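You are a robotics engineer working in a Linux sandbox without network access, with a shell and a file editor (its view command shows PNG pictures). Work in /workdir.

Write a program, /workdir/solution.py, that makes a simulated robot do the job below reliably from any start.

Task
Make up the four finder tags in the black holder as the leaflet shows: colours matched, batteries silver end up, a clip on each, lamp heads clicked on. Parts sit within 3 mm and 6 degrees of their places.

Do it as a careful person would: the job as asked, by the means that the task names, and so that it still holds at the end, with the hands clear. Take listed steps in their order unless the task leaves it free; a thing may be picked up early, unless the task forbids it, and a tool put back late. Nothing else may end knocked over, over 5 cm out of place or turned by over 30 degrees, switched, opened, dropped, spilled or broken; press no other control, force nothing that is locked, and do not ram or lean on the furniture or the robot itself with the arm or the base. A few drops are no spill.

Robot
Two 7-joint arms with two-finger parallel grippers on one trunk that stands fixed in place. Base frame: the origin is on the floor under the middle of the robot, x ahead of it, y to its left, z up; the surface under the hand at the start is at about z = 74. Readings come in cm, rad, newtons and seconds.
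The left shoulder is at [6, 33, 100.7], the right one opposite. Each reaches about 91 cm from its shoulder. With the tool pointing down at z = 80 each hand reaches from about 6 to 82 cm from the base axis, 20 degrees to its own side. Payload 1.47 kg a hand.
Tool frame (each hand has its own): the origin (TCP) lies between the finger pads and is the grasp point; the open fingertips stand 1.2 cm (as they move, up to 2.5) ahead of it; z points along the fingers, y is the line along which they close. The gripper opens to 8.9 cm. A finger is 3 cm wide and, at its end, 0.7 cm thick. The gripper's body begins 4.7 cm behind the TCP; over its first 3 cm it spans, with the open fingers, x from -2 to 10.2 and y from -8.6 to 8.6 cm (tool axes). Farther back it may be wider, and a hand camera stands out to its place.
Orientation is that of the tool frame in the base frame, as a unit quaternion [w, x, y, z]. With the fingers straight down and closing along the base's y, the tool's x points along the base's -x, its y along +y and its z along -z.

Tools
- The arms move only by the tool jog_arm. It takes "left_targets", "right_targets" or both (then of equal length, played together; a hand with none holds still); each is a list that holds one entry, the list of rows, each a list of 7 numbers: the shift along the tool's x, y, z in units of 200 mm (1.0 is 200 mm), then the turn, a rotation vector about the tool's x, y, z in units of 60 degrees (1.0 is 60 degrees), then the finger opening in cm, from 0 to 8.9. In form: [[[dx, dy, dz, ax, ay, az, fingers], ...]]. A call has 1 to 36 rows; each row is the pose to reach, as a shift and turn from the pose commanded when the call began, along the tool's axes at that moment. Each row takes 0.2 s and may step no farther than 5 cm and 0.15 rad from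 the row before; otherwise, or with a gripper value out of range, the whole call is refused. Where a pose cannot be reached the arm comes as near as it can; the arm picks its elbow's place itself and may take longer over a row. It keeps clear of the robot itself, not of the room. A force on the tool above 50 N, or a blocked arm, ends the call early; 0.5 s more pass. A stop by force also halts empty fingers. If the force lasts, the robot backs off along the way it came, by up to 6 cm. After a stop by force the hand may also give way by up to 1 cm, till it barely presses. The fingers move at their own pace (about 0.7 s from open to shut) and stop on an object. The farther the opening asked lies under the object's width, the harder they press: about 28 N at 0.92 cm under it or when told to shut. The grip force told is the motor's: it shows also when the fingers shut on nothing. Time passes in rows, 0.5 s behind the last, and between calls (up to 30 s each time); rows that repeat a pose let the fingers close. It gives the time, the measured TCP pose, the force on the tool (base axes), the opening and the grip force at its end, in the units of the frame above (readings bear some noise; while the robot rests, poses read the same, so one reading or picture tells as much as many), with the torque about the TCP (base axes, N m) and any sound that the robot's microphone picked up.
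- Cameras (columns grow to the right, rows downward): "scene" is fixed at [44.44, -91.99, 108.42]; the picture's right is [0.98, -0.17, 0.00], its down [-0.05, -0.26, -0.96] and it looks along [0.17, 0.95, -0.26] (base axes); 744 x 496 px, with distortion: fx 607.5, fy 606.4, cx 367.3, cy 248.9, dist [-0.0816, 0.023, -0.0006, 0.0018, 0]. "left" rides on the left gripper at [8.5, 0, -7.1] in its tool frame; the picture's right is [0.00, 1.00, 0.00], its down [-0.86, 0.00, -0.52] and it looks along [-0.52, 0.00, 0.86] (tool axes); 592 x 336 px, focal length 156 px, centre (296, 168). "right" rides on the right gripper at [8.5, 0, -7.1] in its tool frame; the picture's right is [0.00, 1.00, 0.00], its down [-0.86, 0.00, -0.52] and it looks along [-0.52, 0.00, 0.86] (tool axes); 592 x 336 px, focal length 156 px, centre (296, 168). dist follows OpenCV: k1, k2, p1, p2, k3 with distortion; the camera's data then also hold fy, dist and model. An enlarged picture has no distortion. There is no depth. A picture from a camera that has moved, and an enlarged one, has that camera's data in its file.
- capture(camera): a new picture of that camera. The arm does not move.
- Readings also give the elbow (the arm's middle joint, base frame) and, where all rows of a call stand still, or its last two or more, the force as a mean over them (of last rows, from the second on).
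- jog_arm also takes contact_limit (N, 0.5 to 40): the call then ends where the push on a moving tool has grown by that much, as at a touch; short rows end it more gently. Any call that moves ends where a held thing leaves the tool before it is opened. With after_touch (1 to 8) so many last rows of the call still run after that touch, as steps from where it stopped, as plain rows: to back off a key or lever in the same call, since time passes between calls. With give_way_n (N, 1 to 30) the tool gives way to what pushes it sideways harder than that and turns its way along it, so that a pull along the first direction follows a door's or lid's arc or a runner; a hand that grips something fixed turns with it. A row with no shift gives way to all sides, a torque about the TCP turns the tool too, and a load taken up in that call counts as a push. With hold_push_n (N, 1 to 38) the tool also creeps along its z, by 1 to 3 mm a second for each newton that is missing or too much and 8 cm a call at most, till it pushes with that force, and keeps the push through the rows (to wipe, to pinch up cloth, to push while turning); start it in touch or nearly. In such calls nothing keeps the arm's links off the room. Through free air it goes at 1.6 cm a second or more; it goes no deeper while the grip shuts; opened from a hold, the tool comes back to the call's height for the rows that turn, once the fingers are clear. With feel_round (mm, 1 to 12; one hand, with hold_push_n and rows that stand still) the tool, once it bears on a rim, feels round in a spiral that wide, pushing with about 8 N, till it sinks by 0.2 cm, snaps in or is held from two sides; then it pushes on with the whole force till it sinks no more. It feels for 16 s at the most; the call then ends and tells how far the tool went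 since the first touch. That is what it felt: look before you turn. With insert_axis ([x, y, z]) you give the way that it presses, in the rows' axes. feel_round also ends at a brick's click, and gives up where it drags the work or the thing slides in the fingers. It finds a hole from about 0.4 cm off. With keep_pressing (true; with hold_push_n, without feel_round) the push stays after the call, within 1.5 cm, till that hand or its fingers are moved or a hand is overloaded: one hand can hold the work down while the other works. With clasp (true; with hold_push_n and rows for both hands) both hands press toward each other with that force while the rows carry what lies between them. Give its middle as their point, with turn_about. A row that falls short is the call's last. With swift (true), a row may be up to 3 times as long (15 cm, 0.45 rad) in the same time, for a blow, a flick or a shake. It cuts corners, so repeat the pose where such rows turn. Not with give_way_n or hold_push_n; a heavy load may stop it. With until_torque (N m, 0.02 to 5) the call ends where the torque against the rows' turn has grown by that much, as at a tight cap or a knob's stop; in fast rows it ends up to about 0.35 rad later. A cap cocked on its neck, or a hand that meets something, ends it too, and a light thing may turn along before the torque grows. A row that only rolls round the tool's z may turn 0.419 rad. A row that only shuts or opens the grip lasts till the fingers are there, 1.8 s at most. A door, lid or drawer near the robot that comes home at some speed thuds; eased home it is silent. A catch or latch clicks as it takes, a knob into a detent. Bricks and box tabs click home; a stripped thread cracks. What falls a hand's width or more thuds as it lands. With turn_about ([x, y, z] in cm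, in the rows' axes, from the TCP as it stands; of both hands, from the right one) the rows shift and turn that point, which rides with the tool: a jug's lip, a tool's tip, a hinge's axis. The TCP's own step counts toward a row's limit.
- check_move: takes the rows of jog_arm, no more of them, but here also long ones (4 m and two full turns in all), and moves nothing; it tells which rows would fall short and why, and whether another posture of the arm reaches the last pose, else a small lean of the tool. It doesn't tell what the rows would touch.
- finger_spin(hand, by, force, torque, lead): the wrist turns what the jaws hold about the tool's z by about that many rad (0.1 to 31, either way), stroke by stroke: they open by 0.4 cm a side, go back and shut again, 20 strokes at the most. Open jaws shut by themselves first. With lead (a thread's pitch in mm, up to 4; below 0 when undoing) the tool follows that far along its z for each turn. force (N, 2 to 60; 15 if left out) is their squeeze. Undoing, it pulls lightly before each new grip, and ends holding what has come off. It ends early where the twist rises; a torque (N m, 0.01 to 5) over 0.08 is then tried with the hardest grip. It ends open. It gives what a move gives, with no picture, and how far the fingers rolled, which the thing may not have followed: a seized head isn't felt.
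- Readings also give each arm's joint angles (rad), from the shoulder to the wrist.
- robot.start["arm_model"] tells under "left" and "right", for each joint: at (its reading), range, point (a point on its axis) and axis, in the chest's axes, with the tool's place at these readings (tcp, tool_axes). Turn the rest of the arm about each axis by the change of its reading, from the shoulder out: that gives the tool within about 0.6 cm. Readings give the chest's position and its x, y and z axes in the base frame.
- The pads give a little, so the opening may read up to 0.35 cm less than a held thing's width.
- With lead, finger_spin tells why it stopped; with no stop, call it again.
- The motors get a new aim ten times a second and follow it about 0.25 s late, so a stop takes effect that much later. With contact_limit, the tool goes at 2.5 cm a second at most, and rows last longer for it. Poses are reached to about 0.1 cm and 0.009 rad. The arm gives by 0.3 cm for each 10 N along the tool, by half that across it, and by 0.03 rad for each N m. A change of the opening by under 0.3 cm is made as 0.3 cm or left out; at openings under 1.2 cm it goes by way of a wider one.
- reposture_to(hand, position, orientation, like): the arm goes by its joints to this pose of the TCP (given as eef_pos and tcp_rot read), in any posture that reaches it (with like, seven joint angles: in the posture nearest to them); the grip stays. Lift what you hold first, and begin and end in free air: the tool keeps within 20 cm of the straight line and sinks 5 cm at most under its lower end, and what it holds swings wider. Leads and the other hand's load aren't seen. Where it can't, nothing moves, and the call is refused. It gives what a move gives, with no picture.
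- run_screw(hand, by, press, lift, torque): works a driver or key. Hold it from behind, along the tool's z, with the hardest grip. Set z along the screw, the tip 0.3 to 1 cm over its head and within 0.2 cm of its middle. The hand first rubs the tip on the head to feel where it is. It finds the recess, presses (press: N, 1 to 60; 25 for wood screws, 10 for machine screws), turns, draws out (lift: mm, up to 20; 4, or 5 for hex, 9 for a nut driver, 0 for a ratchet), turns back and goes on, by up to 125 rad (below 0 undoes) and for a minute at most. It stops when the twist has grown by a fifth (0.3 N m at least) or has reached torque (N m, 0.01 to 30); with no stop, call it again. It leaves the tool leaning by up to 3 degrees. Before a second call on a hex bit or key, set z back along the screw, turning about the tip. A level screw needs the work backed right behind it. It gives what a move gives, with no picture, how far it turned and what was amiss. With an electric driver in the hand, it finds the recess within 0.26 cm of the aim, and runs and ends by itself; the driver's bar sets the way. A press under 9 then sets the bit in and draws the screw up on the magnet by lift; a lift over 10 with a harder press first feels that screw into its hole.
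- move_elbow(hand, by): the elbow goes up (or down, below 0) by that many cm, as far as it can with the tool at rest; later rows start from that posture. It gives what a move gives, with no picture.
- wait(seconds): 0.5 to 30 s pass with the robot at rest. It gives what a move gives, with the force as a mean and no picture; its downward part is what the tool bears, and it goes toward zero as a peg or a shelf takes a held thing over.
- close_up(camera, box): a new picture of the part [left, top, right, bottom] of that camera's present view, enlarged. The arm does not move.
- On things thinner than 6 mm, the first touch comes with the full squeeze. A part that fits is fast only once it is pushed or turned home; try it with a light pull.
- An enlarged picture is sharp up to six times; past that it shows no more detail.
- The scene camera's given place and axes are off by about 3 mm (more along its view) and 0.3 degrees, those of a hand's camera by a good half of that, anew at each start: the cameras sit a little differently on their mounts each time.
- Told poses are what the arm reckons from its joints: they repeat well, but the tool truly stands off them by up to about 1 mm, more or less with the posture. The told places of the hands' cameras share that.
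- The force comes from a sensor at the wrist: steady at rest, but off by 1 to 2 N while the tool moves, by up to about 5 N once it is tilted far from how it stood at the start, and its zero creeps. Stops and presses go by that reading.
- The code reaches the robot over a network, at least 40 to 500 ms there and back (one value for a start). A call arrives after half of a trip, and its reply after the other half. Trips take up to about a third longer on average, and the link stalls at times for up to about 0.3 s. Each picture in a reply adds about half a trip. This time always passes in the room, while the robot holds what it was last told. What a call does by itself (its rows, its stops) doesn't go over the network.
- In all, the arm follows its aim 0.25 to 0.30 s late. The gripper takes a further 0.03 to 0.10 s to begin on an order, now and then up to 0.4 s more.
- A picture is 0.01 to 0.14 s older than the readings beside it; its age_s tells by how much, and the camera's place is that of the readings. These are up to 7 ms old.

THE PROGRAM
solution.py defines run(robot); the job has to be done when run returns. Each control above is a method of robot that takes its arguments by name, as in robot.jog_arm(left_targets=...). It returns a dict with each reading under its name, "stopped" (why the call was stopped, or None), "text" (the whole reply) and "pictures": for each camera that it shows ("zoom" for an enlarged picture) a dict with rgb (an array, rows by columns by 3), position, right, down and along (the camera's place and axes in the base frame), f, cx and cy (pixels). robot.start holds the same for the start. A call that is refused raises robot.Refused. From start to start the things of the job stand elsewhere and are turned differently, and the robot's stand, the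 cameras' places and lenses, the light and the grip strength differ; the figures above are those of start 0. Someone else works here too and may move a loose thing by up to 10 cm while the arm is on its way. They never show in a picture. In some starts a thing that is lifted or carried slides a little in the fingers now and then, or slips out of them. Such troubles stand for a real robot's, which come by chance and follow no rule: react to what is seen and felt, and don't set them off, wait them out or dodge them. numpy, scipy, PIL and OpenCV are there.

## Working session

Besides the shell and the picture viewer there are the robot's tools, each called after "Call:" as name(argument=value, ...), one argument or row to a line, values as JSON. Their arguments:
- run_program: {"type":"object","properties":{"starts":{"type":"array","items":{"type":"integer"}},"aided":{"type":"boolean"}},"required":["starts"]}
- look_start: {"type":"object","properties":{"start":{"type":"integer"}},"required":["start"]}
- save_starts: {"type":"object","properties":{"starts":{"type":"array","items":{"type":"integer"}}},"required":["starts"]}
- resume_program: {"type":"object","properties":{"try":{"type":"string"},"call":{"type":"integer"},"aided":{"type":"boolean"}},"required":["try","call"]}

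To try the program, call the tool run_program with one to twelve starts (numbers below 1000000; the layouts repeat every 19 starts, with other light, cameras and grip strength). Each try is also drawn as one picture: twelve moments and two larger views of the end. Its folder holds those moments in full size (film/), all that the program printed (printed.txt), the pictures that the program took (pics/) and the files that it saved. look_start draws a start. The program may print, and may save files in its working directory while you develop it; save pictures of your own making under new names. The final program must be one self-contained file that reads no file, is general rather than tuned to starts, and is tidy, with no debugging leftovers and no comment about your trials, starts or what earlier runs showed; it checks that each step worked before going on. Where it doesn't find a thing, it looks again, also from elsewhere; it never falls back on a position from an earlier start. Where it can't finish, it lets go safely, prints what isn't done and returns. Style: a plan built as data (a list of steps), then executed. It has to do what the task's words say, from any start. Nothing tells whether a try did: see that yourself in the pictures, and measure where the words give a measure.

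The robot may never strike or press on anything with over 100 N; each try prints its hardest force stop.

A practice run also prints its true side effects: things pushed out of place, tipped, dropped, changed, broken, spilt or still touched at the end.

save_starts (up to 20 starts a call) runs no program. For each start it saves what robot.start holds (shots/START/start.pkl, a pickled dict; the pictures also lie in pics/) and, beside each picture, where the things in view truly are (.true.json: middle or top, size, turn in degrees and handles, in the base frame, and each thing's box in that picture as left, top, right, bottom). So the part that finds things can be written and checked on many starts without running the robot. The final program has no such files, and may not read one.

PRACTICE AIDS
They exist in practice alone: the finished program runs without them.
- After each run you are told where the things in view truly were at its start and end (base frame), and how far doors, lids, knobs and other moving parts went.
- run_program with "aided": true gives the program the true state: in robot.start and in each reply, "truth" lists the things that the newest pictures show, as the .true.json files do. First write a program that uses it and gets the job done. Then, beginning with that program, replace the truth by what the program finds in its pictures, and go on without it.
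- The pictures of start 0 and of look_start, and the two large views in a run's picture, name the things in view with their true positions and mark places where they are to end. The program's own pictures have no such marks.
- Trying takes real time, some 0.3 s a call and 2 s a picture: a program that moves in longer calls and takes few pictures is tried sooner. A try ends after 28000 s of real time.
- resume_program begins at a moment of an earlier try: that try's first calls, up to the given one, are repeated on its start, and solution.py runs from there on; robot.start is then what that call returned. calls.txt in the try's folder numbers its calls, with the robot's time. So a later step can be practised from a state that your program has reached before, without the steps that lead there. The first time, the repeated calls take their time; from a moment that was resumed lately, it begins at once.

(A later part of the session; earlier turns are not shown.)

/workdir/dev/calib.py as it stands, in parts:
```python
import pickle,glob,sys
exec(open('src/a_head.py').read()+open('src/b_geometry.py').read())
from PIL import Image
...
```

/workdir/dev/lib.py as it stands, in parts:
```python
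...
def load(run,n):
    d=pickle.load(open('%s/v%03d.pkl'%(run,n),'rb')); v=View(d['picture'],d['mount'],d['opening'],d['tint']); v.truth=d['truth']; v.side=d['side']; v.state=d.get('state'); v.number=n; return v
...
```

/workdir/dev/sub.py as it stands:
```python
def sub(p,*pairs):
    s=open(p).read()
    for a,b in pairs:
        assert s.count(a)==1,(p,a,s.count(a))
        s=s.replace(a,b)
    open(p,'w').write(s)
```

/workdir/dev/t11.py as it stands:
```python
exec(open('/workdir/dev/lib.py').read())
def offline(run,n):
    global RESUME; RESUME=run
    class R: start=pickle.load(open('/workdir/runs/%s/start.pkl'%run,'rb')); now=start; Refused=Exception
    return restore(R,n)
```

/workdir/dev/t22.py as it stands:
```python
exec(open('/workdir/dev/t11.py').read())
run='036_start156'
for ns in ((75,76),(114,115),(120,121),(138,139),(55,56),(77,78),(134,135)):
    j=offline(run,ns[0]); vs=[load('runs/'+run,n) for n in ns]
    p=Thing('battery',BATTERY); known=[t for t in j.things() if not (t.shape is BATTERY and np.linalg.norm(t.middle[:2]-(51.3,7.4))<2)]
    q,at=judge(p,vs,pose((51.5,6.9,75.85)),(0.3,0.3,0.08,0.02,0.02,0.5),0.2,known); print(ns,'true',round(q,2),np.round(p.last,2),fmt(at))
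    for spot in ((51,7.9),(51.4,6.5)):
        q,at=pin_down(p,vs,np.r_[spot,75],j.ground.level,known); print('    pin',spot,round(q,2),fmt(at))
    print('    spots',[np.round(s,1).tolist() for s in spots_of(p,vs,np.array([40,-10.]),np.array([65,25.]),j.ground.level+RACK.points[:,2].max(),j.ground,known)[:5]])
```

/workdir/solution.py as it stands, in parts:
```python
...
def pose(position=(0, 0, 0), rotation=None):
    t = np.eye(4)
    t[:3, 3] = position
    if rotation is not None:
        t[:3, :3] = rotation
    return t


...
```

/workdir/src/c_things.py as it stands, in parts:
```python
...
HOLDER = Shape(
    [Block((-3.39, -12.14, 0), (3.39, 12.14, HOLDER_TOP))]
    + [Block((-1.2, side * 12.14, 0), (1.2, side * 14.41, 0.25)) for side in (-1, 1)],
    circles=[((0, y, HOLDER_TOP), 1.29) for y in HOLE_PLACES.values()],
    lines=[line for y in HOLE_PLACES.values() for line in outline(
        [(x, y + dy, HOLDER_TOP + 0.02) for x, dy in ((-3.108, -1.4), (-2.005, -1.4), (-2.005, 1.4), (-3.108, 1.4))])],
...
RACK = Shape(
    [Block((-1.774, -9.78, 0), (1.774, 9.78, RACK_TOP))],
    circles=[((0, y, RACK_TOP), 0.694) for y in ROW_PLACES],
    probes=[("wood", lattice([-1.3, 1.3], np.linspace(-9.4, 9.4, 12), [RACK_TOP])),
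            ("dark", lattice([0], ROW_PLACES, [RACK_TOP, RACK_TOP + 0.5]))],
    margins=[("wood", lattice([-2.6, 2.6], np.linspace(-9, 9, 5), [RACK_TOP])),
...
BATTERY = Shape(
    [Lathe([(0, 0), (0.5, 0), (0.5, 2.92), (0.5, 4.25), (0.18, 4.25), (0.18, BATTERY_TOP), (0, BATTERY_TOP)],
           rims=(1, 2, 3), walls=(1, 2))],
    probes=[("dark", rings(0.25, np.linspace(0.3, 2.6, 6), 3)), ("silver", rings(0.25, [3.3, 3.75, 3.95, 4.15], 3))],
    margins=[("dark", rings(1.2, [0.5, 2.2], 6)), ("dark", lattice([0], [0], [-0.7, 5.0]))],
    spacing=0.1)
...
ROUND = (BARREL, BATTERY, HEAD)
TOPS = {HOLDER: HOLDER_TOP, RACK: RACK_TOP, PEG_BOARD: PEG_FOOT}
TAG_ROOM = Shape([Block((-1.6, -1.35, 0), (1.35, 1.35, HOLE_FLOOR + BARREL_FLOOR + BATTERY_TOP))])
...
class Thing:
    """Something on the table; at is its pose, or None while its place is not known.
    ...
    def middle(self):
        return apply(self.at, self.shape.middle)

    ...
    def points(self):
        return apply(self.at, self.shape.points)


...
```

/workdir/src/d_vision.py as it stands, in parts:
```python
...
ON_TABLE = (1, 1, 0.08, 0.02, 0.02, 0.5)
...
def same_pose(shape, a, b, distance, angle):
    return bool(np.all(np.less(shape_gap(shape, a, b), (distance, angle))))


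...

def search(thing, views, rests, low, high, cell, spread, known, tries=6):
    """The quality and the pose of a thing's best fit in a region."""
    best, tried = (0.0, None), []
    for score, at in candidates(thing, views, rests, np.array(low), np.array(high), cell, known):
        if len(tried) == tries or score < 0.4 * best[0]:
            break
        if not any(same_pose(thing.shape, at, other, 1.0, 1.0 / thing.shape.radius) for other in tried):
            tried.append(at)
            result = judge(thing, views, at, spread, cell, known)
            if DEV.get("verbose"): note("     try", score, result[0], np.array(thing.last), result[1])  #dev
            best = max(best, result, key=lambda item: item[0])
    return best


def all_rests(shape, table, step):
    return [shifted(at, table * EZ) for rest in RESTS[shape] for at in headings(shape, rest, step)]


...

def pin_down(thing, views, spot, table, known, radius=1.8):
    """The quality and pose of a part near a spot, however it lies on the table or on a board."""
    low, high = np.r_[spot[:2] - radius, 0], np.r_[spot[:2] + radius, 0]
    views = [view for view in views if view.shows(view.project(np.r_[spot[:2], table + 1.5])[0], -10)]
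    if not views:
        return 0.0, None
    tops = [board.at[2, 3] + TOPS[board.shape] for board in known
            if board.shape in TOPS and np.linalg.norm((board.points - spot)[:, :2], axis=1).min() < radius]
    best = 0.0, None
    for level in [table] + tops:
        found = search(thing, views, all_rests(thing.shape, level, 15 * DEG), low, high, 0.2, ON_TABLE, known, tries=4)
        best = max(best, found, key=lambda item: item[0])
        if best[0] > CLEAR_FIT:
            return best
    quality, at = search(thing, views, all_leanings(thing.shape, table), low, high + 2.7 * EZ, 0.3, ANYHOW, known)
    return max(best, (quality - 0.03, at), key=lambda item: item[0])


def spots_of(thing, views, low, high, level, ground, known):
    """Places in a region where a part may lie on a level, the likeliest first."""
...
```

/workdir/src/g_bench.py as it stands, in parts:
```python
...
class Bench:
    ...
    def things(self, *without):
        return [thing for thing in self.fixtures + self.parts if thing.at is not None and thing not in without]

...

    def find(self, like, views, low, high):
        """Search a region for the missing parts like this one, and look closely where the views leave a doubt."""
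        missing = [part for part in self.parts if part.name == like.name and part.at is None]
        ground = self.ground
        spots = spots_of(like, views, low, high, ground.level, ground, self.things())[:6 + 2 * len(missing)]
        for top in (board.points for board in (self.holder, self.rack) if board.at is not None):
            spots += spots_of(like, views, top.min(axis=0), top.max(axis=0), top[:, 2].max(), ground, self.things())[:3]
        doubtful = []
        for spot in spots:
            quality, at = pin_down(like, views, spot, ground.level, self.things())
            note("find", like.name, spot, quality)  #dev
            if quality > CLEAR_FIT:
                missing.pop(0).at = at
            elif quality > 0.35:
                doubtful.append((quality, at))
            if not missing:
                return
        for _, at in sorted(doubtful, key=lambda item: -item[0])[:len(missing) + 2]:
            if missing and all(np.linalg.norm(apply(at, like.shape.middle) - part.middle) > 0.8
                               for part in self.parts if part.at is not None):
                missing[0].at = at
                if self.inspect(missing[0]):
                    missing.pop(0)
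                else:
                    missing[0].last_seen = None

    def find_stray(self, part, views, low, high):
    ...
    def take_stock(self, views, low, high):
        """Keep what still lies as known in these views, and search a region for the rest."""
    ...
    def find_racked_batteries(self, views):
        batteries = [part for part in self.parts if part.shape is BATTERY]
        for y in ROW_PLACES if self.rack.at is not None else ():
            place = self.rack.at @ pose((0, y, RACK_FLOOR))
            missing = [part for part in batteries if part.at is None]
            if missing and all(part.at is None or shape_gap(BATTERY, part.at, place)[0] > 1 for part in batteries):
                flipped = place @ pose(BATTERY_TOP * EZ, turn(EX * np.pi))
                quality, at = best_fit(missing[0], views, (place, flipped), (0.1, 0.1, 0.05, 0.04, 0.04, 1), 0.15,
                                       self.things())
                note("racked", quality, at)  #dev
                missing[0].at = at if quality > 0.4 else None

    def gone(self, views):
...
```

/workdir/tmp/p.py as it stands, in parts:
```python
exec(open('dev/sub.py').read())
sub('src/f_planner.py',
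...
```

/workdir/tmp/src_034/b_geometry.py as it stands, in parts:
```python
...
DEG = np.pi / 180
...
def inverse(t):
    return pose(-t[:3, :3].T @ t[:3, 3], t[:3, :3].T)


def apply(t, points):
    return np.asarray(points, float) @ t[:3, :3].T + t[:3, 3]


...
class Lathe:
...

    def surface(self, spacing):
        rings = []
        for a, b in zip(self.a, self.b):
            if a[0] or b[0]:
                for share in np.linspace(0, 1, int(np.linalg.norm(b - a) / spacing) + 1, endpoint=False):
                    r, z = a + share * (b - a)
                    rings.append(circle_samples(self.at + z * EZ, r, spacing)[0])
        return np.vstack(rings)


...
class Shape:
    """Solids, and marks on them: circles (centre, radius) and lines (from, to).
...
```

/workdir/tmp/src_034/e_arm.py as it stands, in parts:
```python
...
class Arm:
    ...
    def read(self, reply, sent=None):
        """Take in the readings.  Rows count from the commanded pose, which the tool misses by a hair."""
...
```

```bash
cd /workdir && cp -r src tmp/src_036 && python - <<'E'
exec(open('dev/sub.py').read())
sub('src/b_geometry.py',
('''    def surface(self, spacing):
        axes = [np.linspace''','''    def contains(self, points, depth):
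        return np.all((points > self.low + depth) & (points < self.high - depth), axis=1)

    def surface(self, spacing):
        axes = [np.linspace'''))
sub('src/c_things.py',
('''TOPS = {HOLDER''','''PLAIN_RACK = Shape(RACK.solids)
TOPS = {HOLDER'''))
sub('src/d_vision.py',
('''def search(thing, views, rests, low, high, cell, spread, known, tries=6):
''','''def buried(shape, at, known):
    """Whether a pose reaches deep into a board, other than down one of its holes."""
    if shape in ROUND and abs(at[2, 2]) > 0.9:
        return False
    return any(board.shape.solids[0].contains(apply(inverse(board.at) @ at, shape.points[::7]), 0.2).mean() > 0.15
               for board in known if board.shape in TOPS)


def search(thing, views, rests, low, high, cell, spread, known, tries=6):
'''),
('''        if not any(same_pose(thing.shape, at, other, 1.0, 1.0 / thing.shape.radius) for other in tried):
            tried.append(at)
''','''        if not (any(same_pose(thing.shape, at, other, 1.0, 1.0 / thing.shape.radius) for other in tried)
                or buried(thing.shape, at, known)):
            tried.append(at)
'''),
('''            best = max(best, result, key=lambda item: item[0])
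    return best
''','''            if result[0] > best[0] and not buried(thing.shape, result[1], known):
                best = result
    return best
'''),
('''def pin_down(thing, views, spot, table, known, radius=1.8):
''','''def board_tops(known):
    """Each board, the level of its top, and the known things as they count in a search on that level.

    The rack counts as unpainted, or else a dark part on it would be taken for one of its holes.
    """
    plain = [Thing(thing.name, PLAIN_RACK, at=thing.at) if thing.shape is RACK else thing for thing in known]
    return [(board, board.at[2, 3] + TOPS[board.shape], plain) for board in known if board.shape in TOPS]


def pin_down(thing, views, spot, table, known, radius=1.8):
'''),
('''    tops = [board.at[2, 3] + TOPS[board.shape] for board in known
            if board.shape in TOPS and np.linalg.norm((board.points - spot)[:, :2], axis=1).min() < radius]
    best = 0.0, None
    for level in [table] + tops:
        found = search(thing, views, all_rests(thing.shape, level, 15 * DEG), low, high, 0.2, ON_TABLE, known, tries=4)
''','''    tops = [(level, plain) for board, level, plain in board_tops(known)
            if np.linalg.norm((board.points - spot)[:, :2], axis=1).min() < radius]
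    best = 0.0, None
    for level, others in [(table, known)] + tops:
        found = search(thing, views, all_rests(thing.shape, level, 15 * DEG), low, high, 0.2, ON_TABLE, others, tries=4)
'''))
sub('src/g_bench.py',
('''        for top in (board.points for board in (self.holder, self.rack) if board.at is not None):
            spots += spots_of(like, views, top.min(axis=0), top.max(axis=0), top[:, 2].max(), ground, self.things())[:3]
''','''        for board, level, known in board_tops(self.things()):
            spots += spots_of(like, views, board.points.min(axis=0), board.points.max(axis=0), level, ground, known)[:3]
'''))
E
time python dev/t22.py; grep -n "view\|find\|racked\|inspect\|TROUBLE" runs/036_start156/log.txt | sed -n 60,150p | cut -c1-170
```

```text
(75, 76) true 0.7 [  0.85   0.58 207.98] [51.56 7.043 75.96]z[0.001 0.003 1.000]x[1.000 -0.003 -0.001]
    pin (51, 7.9) 0.7 [51.56 7.044 75.92]z[0.001 0.002 1.000]x[1.000 -0.002 -0.001]
    pin (51.4, 6.5) 0.7 [51.56 7.044 75.92]z[0.001 0.002 1.000]x[1.000 -0.002 -0.001]
    spots [[50.2, 5.4, 76.2], [50.2, 8.2, 76.2], [57.2, 11.7, 76.2]]
(114, 115) true 0.72 [  0.88   0.59 209.55] [51.45 6.995 75.88]z[0.004 0.002 1.000]x[1.000 0.001 -0.004]
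    pin (51, 7.9) 0.71 [51.45 6.990 75.81]z[0.003 0.004 1.000]x[1.000 0.000 -0.003]
    pin (51.4, 6.5) 0.71 [51.45 6.990 75.81]z[0.003 0.004 1.000]x[1.000 0.000 -0.003]
    spots [[50.5, 5.7, 76.2]]
(120, 121) true 0.72 [  0.89   0.59 208.45] [51.45 7.000 75.88]z[0.006 0.001 1.000]x[1.000 0.002 -0.006]
    pin (51, 7.9) 0.71 [51.45 6.996 75.81]z[0.005 0.003 1.000]x[1.000 -0.001 -0.005]
    pin (51.4, 6.5) 0.71 [51.45 6.996 75.81]z[0.005 0.003 1.000]x[1.000 -0.001 -0.005]
    spots [[50.2, 5.4, 76.2], [50.2, 7.8, 76.2]]
(138, 139) true 0.73 [  0.91   0.59 192.92] [51.45 6.992 75.89]z[0.006 -0.002 1.000]x[1.000 0.000 -0.006]
    pin (51, 7.9) 0.72 [51.45 6.989 75.81]z[0.004 0.001 1.000]x[1.000 0.000 -0.004]
    pin (51.4, 6.5) 0.72 [51.45 6.989 75.81]z[0.004 0.001 1.000]x[1.000 0.000 -0.004]
    spots [[58.6, -1.2, 76.2], [59.2, 0.8, 76.2], [56.1, -1.6, 76.2], [51.6, 7.1, 77.9], [50.2, 5.4, 76.2]]
(55, 56) true 0.65 [ 0.91  0.49 55.27] [51.40 6.980 75.83]z[0.006 0.000 1.000]x[1.000 -0.000 -0.006]
    pin (51, 7.9) 0.68 [51.42 6.629 75.81]z[0.002 0.088 0.996]x[0.489 -0.869 0.076]
    pin (51.4, 6.5) 0.65 [51.40 7.002 75.74]z[0.006 -0.001 1.000]x[1.000 -0.000 -0.006]
    spots [[51.6, 6.8, 77.9], [62.0, 7.8, 76.2], [50.8, 10.3, 76.2]]
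(77, 78) true 0.64 [ 0.93  0.46 62.95] [51.55 7.039 75.88]z[-0.000 0.001 1.000]x[1.000 -0.000 0.000]
    pin (51, 7.9) 0.65 [51.56 7.039 75.80]z[0.001 0.001 1.000]x[1.000 -0.000 -0.001]
    pin (51.4, 6.5) 0.65 [51.56 7.039 75.80]z[0.001 0.001 1.000]x[1.000 -0.000 -0.001]
    spots [[51.6, 7.1, 77.9], [51.6, 9.6, 76.2], [51.2, 4.4, 76.2]]
(134, 135) true 0.63 [ 0.94  0.45 61.92] [51.41 6.976 75.83]z[0.001 0.002 1.000]x[1.000 0.000 -0.001]
    pin (51, 7.9) 0.64 [51.42 6.974 75.75]z[0.002 0.002 1.000]x[1.000 -0.000 -0.002]
    pin (51.4, 6.5) 0.64 [51.42 6.974 75.75]z[0.002 0.002 1.000]x[1.000 -0.000 -0.002]
    spots [[51.6, 7.1, 77.9], [58.9, -3.0, 76.2], [51.2, 9.6, 76.2], [58.9, -6.5, 76.2]]
174:   view 42 f 430
179:   view 43 f 378
190:   view 44 f 483
193:   view 45 f 156
194:   view 46 f 777
198:   view 47 f 569
201:   view 48 f 588
210:   view 49 f 294
212:   view 50 f 293
213:racked 0.266 [50.94 2.760 74.42]z[0.018 0.000 1.000]x[1.000 -0.002 -0.018]
214:find battery [44.27 -5.568 74.35] 0.766
218:   view 51 f 156
219:   view 52 f 781
223:   view 53 f 568
226:   view 54 f 590
231:TROUBLE the left arm was stopped: stopped in row 6 (left hand): the held thing left the tool; the commanded pose is now the measured one 
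236:   view 55 f 294
238:   view 56 f 292
239:racked 0.361 [50.92 7.941 74.41]z[-0.005 0.002 1.000]x[1.000 0.007 0.005]
240:racked 0.295 [50.94 2.840 78.81]z[0.005 -0.008 -1.000]x[1.000 0.007 0.005]
241:find battery [51.14 -14.70 76.06] 0.504
242:find battery [62.69 8.054 74.35] 0.593
243:find battery [63.39 -16.45 74.35] 0.597
244:find battery [60.94 -15.75 74.35] 0.602
245:find battery [51.49 6.654 76.06] 0.608
246:find battery [50.79 11.20 74.35] 0.361
247:find battery [60.24 8.404 74.35] 0.636
248:find battery [63.39 10.15 74.35] 0.596
249:find battery [60.08 -14.82 76.99] 0.638
250:find battery [62.53 -15.52 76.99] 0.597
251:find battery [62.53 7.233 76.99] 0.619
253:   view 57 f 751
259:   view 58 f 846
260:   view 59 f 846
262:   view 60 f 925
264:   view 61 f 156
266:   view 62 f 683
267:inspect battery 0.463 [61.33 -13.39 74.10]z[0.122 -0.961 0.247]x[-0.029 0.245 0.969]
270:   view 63 f 794
272:   view 64 f 736
273:inspect battery 0.457 [61.34 5.616 74.09]z[0.140 0.948 0.284]x[-0.039 -0.281 0.959]
276:   view 65 f 761
278:   view 66 f 727
279:inspect battery 0.513 [62.16 9.449 78.21]z[-0.017 0.011 -1.000]x[1.000 -0.000 -0.017]
282:   view 67 f 292
284:   view 68 f 259
287:   view 69 f 257
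289:   view 70 f 258
291:   view 71 f 257
293:   view 72 f 258
294:racked 0.400 [51.01 7.962 74.42]z[-0.007 -0.003 1.000]x[1.000 -0.000 0.007]
297:   view 73 f 156
299:   view 74 f 740
301:TROUBLE the battery does not lie as it did 
303:   view 75 f 679
305:   view 76 f 662
306:inspect battery 0.477 [49.63 7.000 76.70]z[0.474 0.018 0.880]x[-0.881 -0.007 0.474]
311:   view 77 f 286
313:   view 78 f 286
314:racked 0.496 [50.93 7.856 78.81]z[-0.011 0.023 -1.000]x[0.997 -0.075 -0.012]
317:   view 79 f 156
319:   view 80 f 742
323:   view 81 f 540
327:   view 82 f 559
332:   view 83 f 557
334:   view 84 f 590
339:   view 85 f 529
350:   view 86 f 767
356:   view 87 f 156
359:   view 88 f 745
363:   view 89 f 542
367:   view 90 f 559
372:   view 91 f 558
374:   view 92 f 593
379:   view 93 f 520
388:   view 94 f 755
394:   view 95 f 696
396:   view 96 f 751
398:inspect clip 0.858 [50.13 -2.833 74.83]z[-0.247 0.629 0.737]x[0.267 -0.687 0.675]
402:   view 97 f 156
404:   view 98 f 774
408:   view 99 f 588
411:   view 100 f 610
414:   view 101 f 817
423:   view 102 f 692
425:   view 103 f 747
427:inspect clip 0.902 [43.25 19.98 74.86]z[0.679 -0.011 0.734]x[-0.734 0.009 0.680]
434:   view 104 f 156
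437:   view 105 f 816
441:   view 106 f 596
445:   view 107 f 617
real	0m15.691s
user	0m14.999s
sys	0m0.268s
```

```bash
cd /workdir && cat > dev/t24.py <<'E'
exec(open('/workdir/dev/t11.py').read())
run='036_start156'
for ns in ((55,56),(67,68,69,70,71,72),(77,78)):
    j=offline(run,ns[0]); vs=[load('runs/'+run,n) for n in ns]
    for t in j.parts:
        if t.shape is BATTERY and t.at is not None and np.linalg.norm(t.middle[:2]-(51.3,7.4))<2: t.at=None
    def inspect(part): print('   would inspect',fmt(part.at)); part.at=None; return False
    j.inspect=inspect
    spot=np.array([51,7.9,74.]); t=time.time()
    print(ns); j.take_stock(vs,spot-(15,20,0),spot+(15,20,0)); print(time.time()-t)
E
python dev/t24.py; grep -h '^racked' runs/03[0-6]*/log.txt | awk '{printf "%.2f\n",$2}' | sort | uniq -c | tr '\n' ';'
```

```text
(55, 56)
racked 0.361 [50.92 7.941 74.41]z[-0.005 0.002 1.000]x[1.000 0.007 0.005]
racked 0.295 [50.94 2.840 78.81]z[0.005 -0.008 -1.000]x[1.000 0.007 0.005]
find battery [62.60 7.850 74.39] 0.598
find battery [60.50 8.550 74.39] 0.576
find battery [63.65 27.80 74.39] 0.000
find battery [51.75 6.450 76.10] 0.648
find battery [61.20 27.80 76.10] 0.622
find battery [51.75 9.600 76.10] 0.491
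find battery [63.30 10.30 74.39] 0.598
find battery [60.08 -14.82 76.97] 0.602
find battery [62.53 -15.52 76.97] 0.574
find battery [62.53 7.233 76.97] 0.563
find battery [51.62 6.711 77.94] 0.679
find battery [50.52 -24.40 76.63] 0.551
find battery [51.22 -14.60 76.63] 0.396
find battery [50.17 -26.85 74.92] 0.562
   would inspect [51.44 6.613 75.81]z[-0.003 0.091 0.996]x[0.489 -0.868 0.081]
   would inspect [51.40 7.002 75.74]z[0.006 -0.001 1.000]x[1.000 -0.000 -0.006]
   would inspect [60.11 28.70 79.17]z[0.279 -0.129 -0.951]x[0.893 -0.329 0.307]
6.820574522018433
(67, 68, 69, 70, 71, 72)
racked 0.400 [51.01 7.962 74.42]z[-0.007 -0.003 1.000]x[1.000 -0.000 0.007]
1.409160852432251
(77, 78)
racked 0.496 [50.93 7.856 78.81]z[-0.011 0.023 -1.000]x[0.997 -0.075 -0.012]
0.45018982887268066
      4 0.00;      1 0.06;      1 0.11;      2 0.13;      2 0.16;      4 0.17;      1 0.18;      1 0.19;      1 0.20;      1 0.21;      1 0.24;      1 0.25;      1 0.27;      1 0.29;      1 0.36;      2 0.40;      1 0.41;      1 0.44;      1 0.46;      1 0.47;      1 0.50;      1 0.60;      2 0.68;      2 0.69;      7 0.70;     17 0.71;     13 0.72;     25 0.73;     20 0.74;     12 0.75;      3 0.76;      3 0.77;
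```

```bash
cd /workdir && grep -H '^racked 0\.[456]' runs/0[23]*/log.txt | awk '$2<0.66' | cut -c1-110; ls runs | grep -c . ; ls runs/034_start148 | head -20
```

```text
runs/020_start22/log.txt:racked 0.542 [46.01 -7.343 74.51]z[-0.009 -0.005 1.000]x[1.000 0.005 0.009]
runs/027_start63/log.txt:racked 0.613 [46.00 12.93 74.35]z[0.022 -0.008 1.000]x[0.999 -0.036 -0.023]
runs/033_start141/log.txt:racked 0.598 [51.06 13.04 78.86]z[0.005 -0.011 -1.000]x[1.000 -0.015 0.005]
runs/036_start156/log.txt:racked 0.400 [51.01 7.962 74.42]z[-0.007 -0.003 1.000]x[1.000 -0.000 0.007]
runs/036_start156/log.txt:racked 0.496 [50.93 7.856 78.81]z[-0.011 0.023 -1.000]x[0.997 -0.075 -0.012]
runs/036_start156/log.txt:racked 0.475 [50.99 7.919 78.81]z[0.004 -0.001 -1.000]x[1.000 -0.020 0.004]
runs/036_start156/log.txt:racked 0.461 [50.96 7.856 78.81]z[0.006 0.015 -1.000]x[1.000 0.026 0.007]
runs/036_start156/log.txt:racked 0.412 [51.03 7.902 78.81]z[-0.008 0.006 -1.000]x[1.000 0.012 -0.008]
runs/036_start156/log.txt:racked 0.437 [50.95 7.924 74.42]z[0.006 0.017 1.000]x[1.000 -0.012 -0.005]
185
calls.txt
film
film.png
pics
printed.txt
solution.py
```

```bash
cd /workdir && for r in 020_start22 027_start63 033_start141; do echo $r; grep -B3 -A4 '^racked 0\.\(5\|6[0-4]\)' runs/$r/log.txt | cut -c1-130; done
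```

```text
020_start22
racked 0.745 [45.96 8.230 74.49]z[0.003 0.004 1.000]x[1.000 0.001 -0.003]
racked 0.753 [45.93 3.013 74.50]z[0.007 0.009 1.000]x[1.000 -0.002 -0.007]
racked 0.770 [45.98 -2.170 74.51]z[-0.003 0.004 1.000]x[1.000 0.003 0.003]
racked 0.542 [46.01 -7.343 74.51]z[-0.009 -0.005 1.000]x[1.000 0.005 0.009]
find red barrel [34.96 11.21 77.17] 0.839
find yellow barrel [47.91 -15.39 77.17] 0.921
find green barrel [44.76 -10.49 77.17] 0.889
find blue barrel [34.96 -4.885 77.17] 0.893
027_start63
   view 69 f 292
   #178 jog r 5  t 356.900 [36.39, 17.27, 95.64] w 1.790 g 0.000 F [-0.3, 0.0, -0.7] q [1.12, 0.35, -0.05, 1.63, -0.12, 1.09, 1.12
   view 70 f 293
racked 0.613 [46.00 12.93 74.35]z[0.022 -0.008 1.000]x[0.999 -0.036 -0.023]
MOVE green battery right fit 0.261 [45.89 12.65 79.66]z[0.101 0.131 -0.986]x[0.700 0.695 0.164] lean 10.000 0.900 spin 0.000
   #180 jog r 9  t 362.100 [45.88, 12.79, 84.12] w 1.790 g 0.000 F [-0.4, 0.0, -0.2] q [0.83, 0.49, 0.02, 1.81, 0.0, 0.68, 0.06]  
   view 71 f 156
  weak clip -0.041 13
033_start141
   view 65 f 287
   #166 jog l 5  t 281.800 [42.35, 14.62, 95.76] w 1.800 g 0.100 F [-0.1, -0.3, 0.1] q [0.37, -0.29, 0.12, 2.4, -0.04, 0.9, 0.51] 
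   view 66 f 287
racked 0.598 [51.06 13.04 78.86]z[0.005 -0.011 -1.000]x[1.000 -0.015 0.005]
MOVE green battery left fit 0.257 [50.70 18.30 79.75]z[0.155 -0.048 -0.987]x[0.953 -0.254 0.162] lean 10.000 0.900 spin 0.000
   #168 jog l 5  t 286.600 [50.68, 18.4, 84.33] w 1.800 g 0.100 F [0.0, -0.3, 0.2] q [0.31, 0.1, 0.01, 2.37, -0.0, 0.52, 0.06]  
   view 67 f 156
   view 68 f 815
```

```bash
cd /workdir && grep -n 'MOVE\|TROUBLE\|racked\|track\|verify\|inspect\|^find\|lost' runs/033_start141/log.txt | sed -n 14,70p | cut -c1-150
```

```text
44:find clip [50.53 35.34 75.49] 0.522
45:find clip [60.68 16.09 74.30] 0.823
46:find clip [51.93 -32.21 74.30] 0.827
47:find clip [41.78 -21.01 74.30] 0.866
48:MOVE red red barrel left fit 0.449 [65.42 22.89 79.27]z[-0.007 0.000 -1.000]x[0.966 -0.259 -0.007] lean 0.000 0.900 spin 0.000
53:track red barrel 0.896 171.890 [0.056 0.022 0.030] 0.424
57:track red barrel 0.902 181.475 [0.001 0.026 0.012] 0.066
82:verify red barrel 0.871 [0.026 -0.035 0.033] 
83:MOVE yellow yellow barrel left fit 0.448 [48.80 -5.563 79.24]z[0.004 -0.003 -1.000]x[0.707 -0.707 0.005] lean 0.000 0.900 spin 0.000
87:track yellow barrel 0.925 163.894 [-0.018 0.094 0.010] 0.404
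91:track yellow barrel 0.909 175.675 [-0.012 0.020 -0.018] 0.094
115:verify yellow barrel 0.877 [0.050 -0.087 0.074] 
116:MOVE green green barrel left fit 0.539 [56.19 8.594 79.23]z[0.001 -0.002 -1.000]x[0.866 -0.500 0.001] lean 0.000 0.900 spin 0.000
120:track green barrel 0.873 165.822 [-0.016 0.064 -0.012] 0.157
124:track green barrel 0.769 176.504 [0.004 0.019 -0.009] 0.069
149:verify green barrel 0.854 [0.095 -0.038 0.045] 
151:MOVE blue blue barrel left fit 0.605 [40.43 11.87 79.19]z[0.171 -0.003 -0.985]x[0.985 0.000 0.171] lean 10.000 0.900 spin 0.000
155:track blue barrel 0.884 165.844 [-0.001 0.065 0.059] 0.197
159:track blue barrel 0.846 177.091 [0.015 0.024 -0.029] 0.070
187:verify blue barrel 0.868 [0.118 -0.056 0.079] 
188:MOVE red battery left fit 0.255 [50.78 2.769 79.79]z[0.172 -0.090 -0.981]x[0.849 -0.492 0.194] lean 10.000 0.900 spin 0.000
192:track battery 0.811 73.066 [-0.074 0.087 0.005] 1.791
196:track battery 0.789 83.086 [0.024 0.025 0.030] 0.732
221:verify battery 0.553 [0.030 -0.033 0.139] 
222:MOVE yellow battery left fit 0.261 [50.75 7.985 79.77]z[0.169 -0.093 -0.981]x[0.849 -0.491 0.193] lean 10.000 0.900 spin 0.000
226:track battery 0.770 72.936 [-0.029 0.083 -0.000] 1.839
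230:track battery 0.773 83.278 [0.005 0.015 0.040] 0.961
257:verify battery 0.524 [0.013 0.023 0.078] 
258:MOVE green battery left fit 0.259 [50.73 13.12 79.77]z[0.154 -0.056 -0.986]x[0.954 -0.253 0.163] lean 10.000 0.900 spin 0.000
262:track battery 0.759 75.802 [0.035 0.039 0.014] 0.416
266:track battery 0.789 85.977 [0.030 0.018 0.055] 0.461
274:TROUBLE the left arm was stopped: stopped in row 5 (left hand): the held thing left the tool; the commanded pose is now the measured one 
282:racked 0.598 [51.06 13.04 78.86]z[0.005 -0.011 -1.000]x[1.000 -0.015 0.005]
283:MOVE green battery left fit 0.257 [50.70 18.30 79.75]z[0.155 -0.048 -0.987]x[0.953 -0.254 0.162] lean 10.000 0.900 spin 0.000
287:track battery 0.782 75.081 [0.064 0.063 0.019] 0.982
291:track battery 0.763 86.427 [0.017 0.010 0.061] 0.365
318:verify battery 0.631 [0.058 0.011 -0.021] 
321:MOVE blue battery left aside 2.553 [51.06 13.04 78.81]z[0.005 -0.011 -1.000]x[0.866 -0.500 0.010] lean 180.000 0.900 spin 0.000
325:track battery 0.192 85.512 [-0.173 -0.109 -0.000] 0.473
326:TROUBLE the battery does not lie as it did 
333:inspect battery 0.718 [51.23 12.66 75.93]z[-0.156 0.979 0.131]x[0.023 -0.129 0.991]
335:MOVE blue battery left fit 5.896 [50.63 16.48 78.57]z[0.007 -0.043 -0.999]x[-0.157 0.987 -0.043] lean 80.000 0.900 spin 0.000
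341:track battery 0.691 130.245 [0.024 0.005 0.024] 2.967
345:track battery 0.640 120.034 [-0.024 0.093 0.116] 1.513
350:TROUBLE the battery can't be fitted as it is held 
366:inspect battery 0.850 [41.11 11.99 74.52]z[0.865 -0.502 -0.019]x[0.016 -0.010 1.000]
368:MOVE blue battery right fit 11.605 [44.77 9.863 76.59]z[-0.016 0.010 -1.000]x[0.865 -0.502 -0.019] lean 90.000 0.900 spin 0.000
384:track battery 0.760 126.136 [0.045 -0.068 -0.004] 1.299
388:track battery 0.807 120.051 [0.008 -0.022 0.000] 0.251
414:verify battery 0.631 [-0.094 -0.015 -0.017] 
422:inspect clip 0.792 [60.75 15.58 74.78]z[-0.306 -0.607 0.733]x[0.330 0.655 0.680]
423:MOVE red clip left fit 4.111 [60.63 15.34 76.92]z[0.007 0.013 -1.000]x[-0.450 -0.893 -0.015] lean 42.000 0.900 spin 0.000
430:track clip 0.787 199.135 [-0.001 0.147 -0.000] 0.568
434:track clip 0.780 189.321 [-0.006 -0.031 -0.003] 1.211
459:verify clip 0.870 [-0.033 0.034 -0.057] 1.038
467:verify clip 0.849 [-0.054 -0.005 -0.068] 1.118
475:inspect clip 0.869 [41.49 2.006 74.75]z[-0.033 -0.672 0.739]x[0.036 0.739 0.673]
```

```bash
cd /workdir && python - <<'E'
exec(open('dev/sub.py').read())
sub('src/g_bench.py',
('''    def find(self, like, views, low, high):
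''','''    def confirm(self, part, at):
        """Look closely whether a missing part lies at a pose."""
        part.at = at
        found = self.inspect(part)
        part.last_seen = None
        return found

    def find(self, like, views, low, high):
'''),
('''            if missing and all(np.linalg.norm(apply(at, like.shape.middle) - part.middle) > 0.8
                               for part in self.parts if part.at is not None):
                missing[0].at = at
                if self.inspect(missing[0]):
                    missing.pop(0)
                else:
                    missing[0].last_seen = None
''','''            vacant = all(np.linalg.norm(apply(at, like.shape.middle) - part.middle) > 0.8
                         for part in self.parts if part.at is not None)
            if missing and vacant and self.confirm(missing[0], at):
                missing.pop(0)
'''),
('''                missing[0].at = at if quality > 0.4 else None
''','''                if quality > 0.65:
                    missing[0].at = at
                elif quality > 0.4:
                    self.confirm(missing[0], at)
'''))
E
python dev/t24.py | grep -v '^find'; python build.py final; grep -n 'DEV\|note(\|pickle\|open(' solution.py; awk 'length>120' solution.py
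```

```text
(55, 56)
racked 0.361 [50.92 7.941 74.41]z[-0.005 0.002 1.000]x[1.000 0.007 0.005]
racked 0.295 [50.94 2.840 78.81]z[0.005 -0.008 -1.000]x[1.000 0.007 0.005]
   would inspect [51.44 6.613 75.81]z[-0.003 0.091 0.996]x[0.489 -0.868 0.081]
   would inspect [51.40 7.002 75.74]z[0.006 -0.001 1.000]x[1.000 -0.000 -0.006]
   would inspect [60.11 28.70 79.17]z[0.279 -0.129 -0.951]x[0.893 -0.329 0.307]
7.08930230140686
(67, 68, 69, 70, 71, 72)
racked 0.400 [51.01 7.962 74.42]z[-0.007 -0.003 1.000]x[1.000 -0.000 0.007]
   would inspect [51.01 7.962 74.42]z[-0.007 -0.003 1.000]x[1.000 -0.000 0.007]
racked 0.236 [51.04 2.666 78.79]z[-0.001 -0.004 -1.000]x[1.000 -0.008 -0.000]
4.50500226020813
(77, 78)
racked 0.496 [50.93 7.856 78.81]z[-0.011 0.023 -1.000]x[0.997 -0.075 -0.012]
   would inspect [50.93 7.856 78.81]z[-0.011 0.023 -1.000]x[0.997 -0.075 -0.012]
racked 0.000 [50.97 2.709 74.41]z[-0.012 -0.002 1.000]x[1.000 -0.029 0.012]
   would inspect [51.54 7.043 75.98]z[-0.002 0.001 1.000]x[-1.000 0.000 -0.002]
   would inspect [51.56 7.039 75.80]z[0.001 0.001 1.000]x[1.000 0.000 -0.001]
   would inspect [58.03 1.130 76.97]z[0.001 -1.000 0.001]x[-0.000 0.001 1.000]
5.614979267120361
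final 2453 lines
```

```bash
cd /workdir && cp solution.py tmp/solution_037.py && rm -rf tmp/src_037 && cp -r src tmp/src_037
```

```text
(no output)
```

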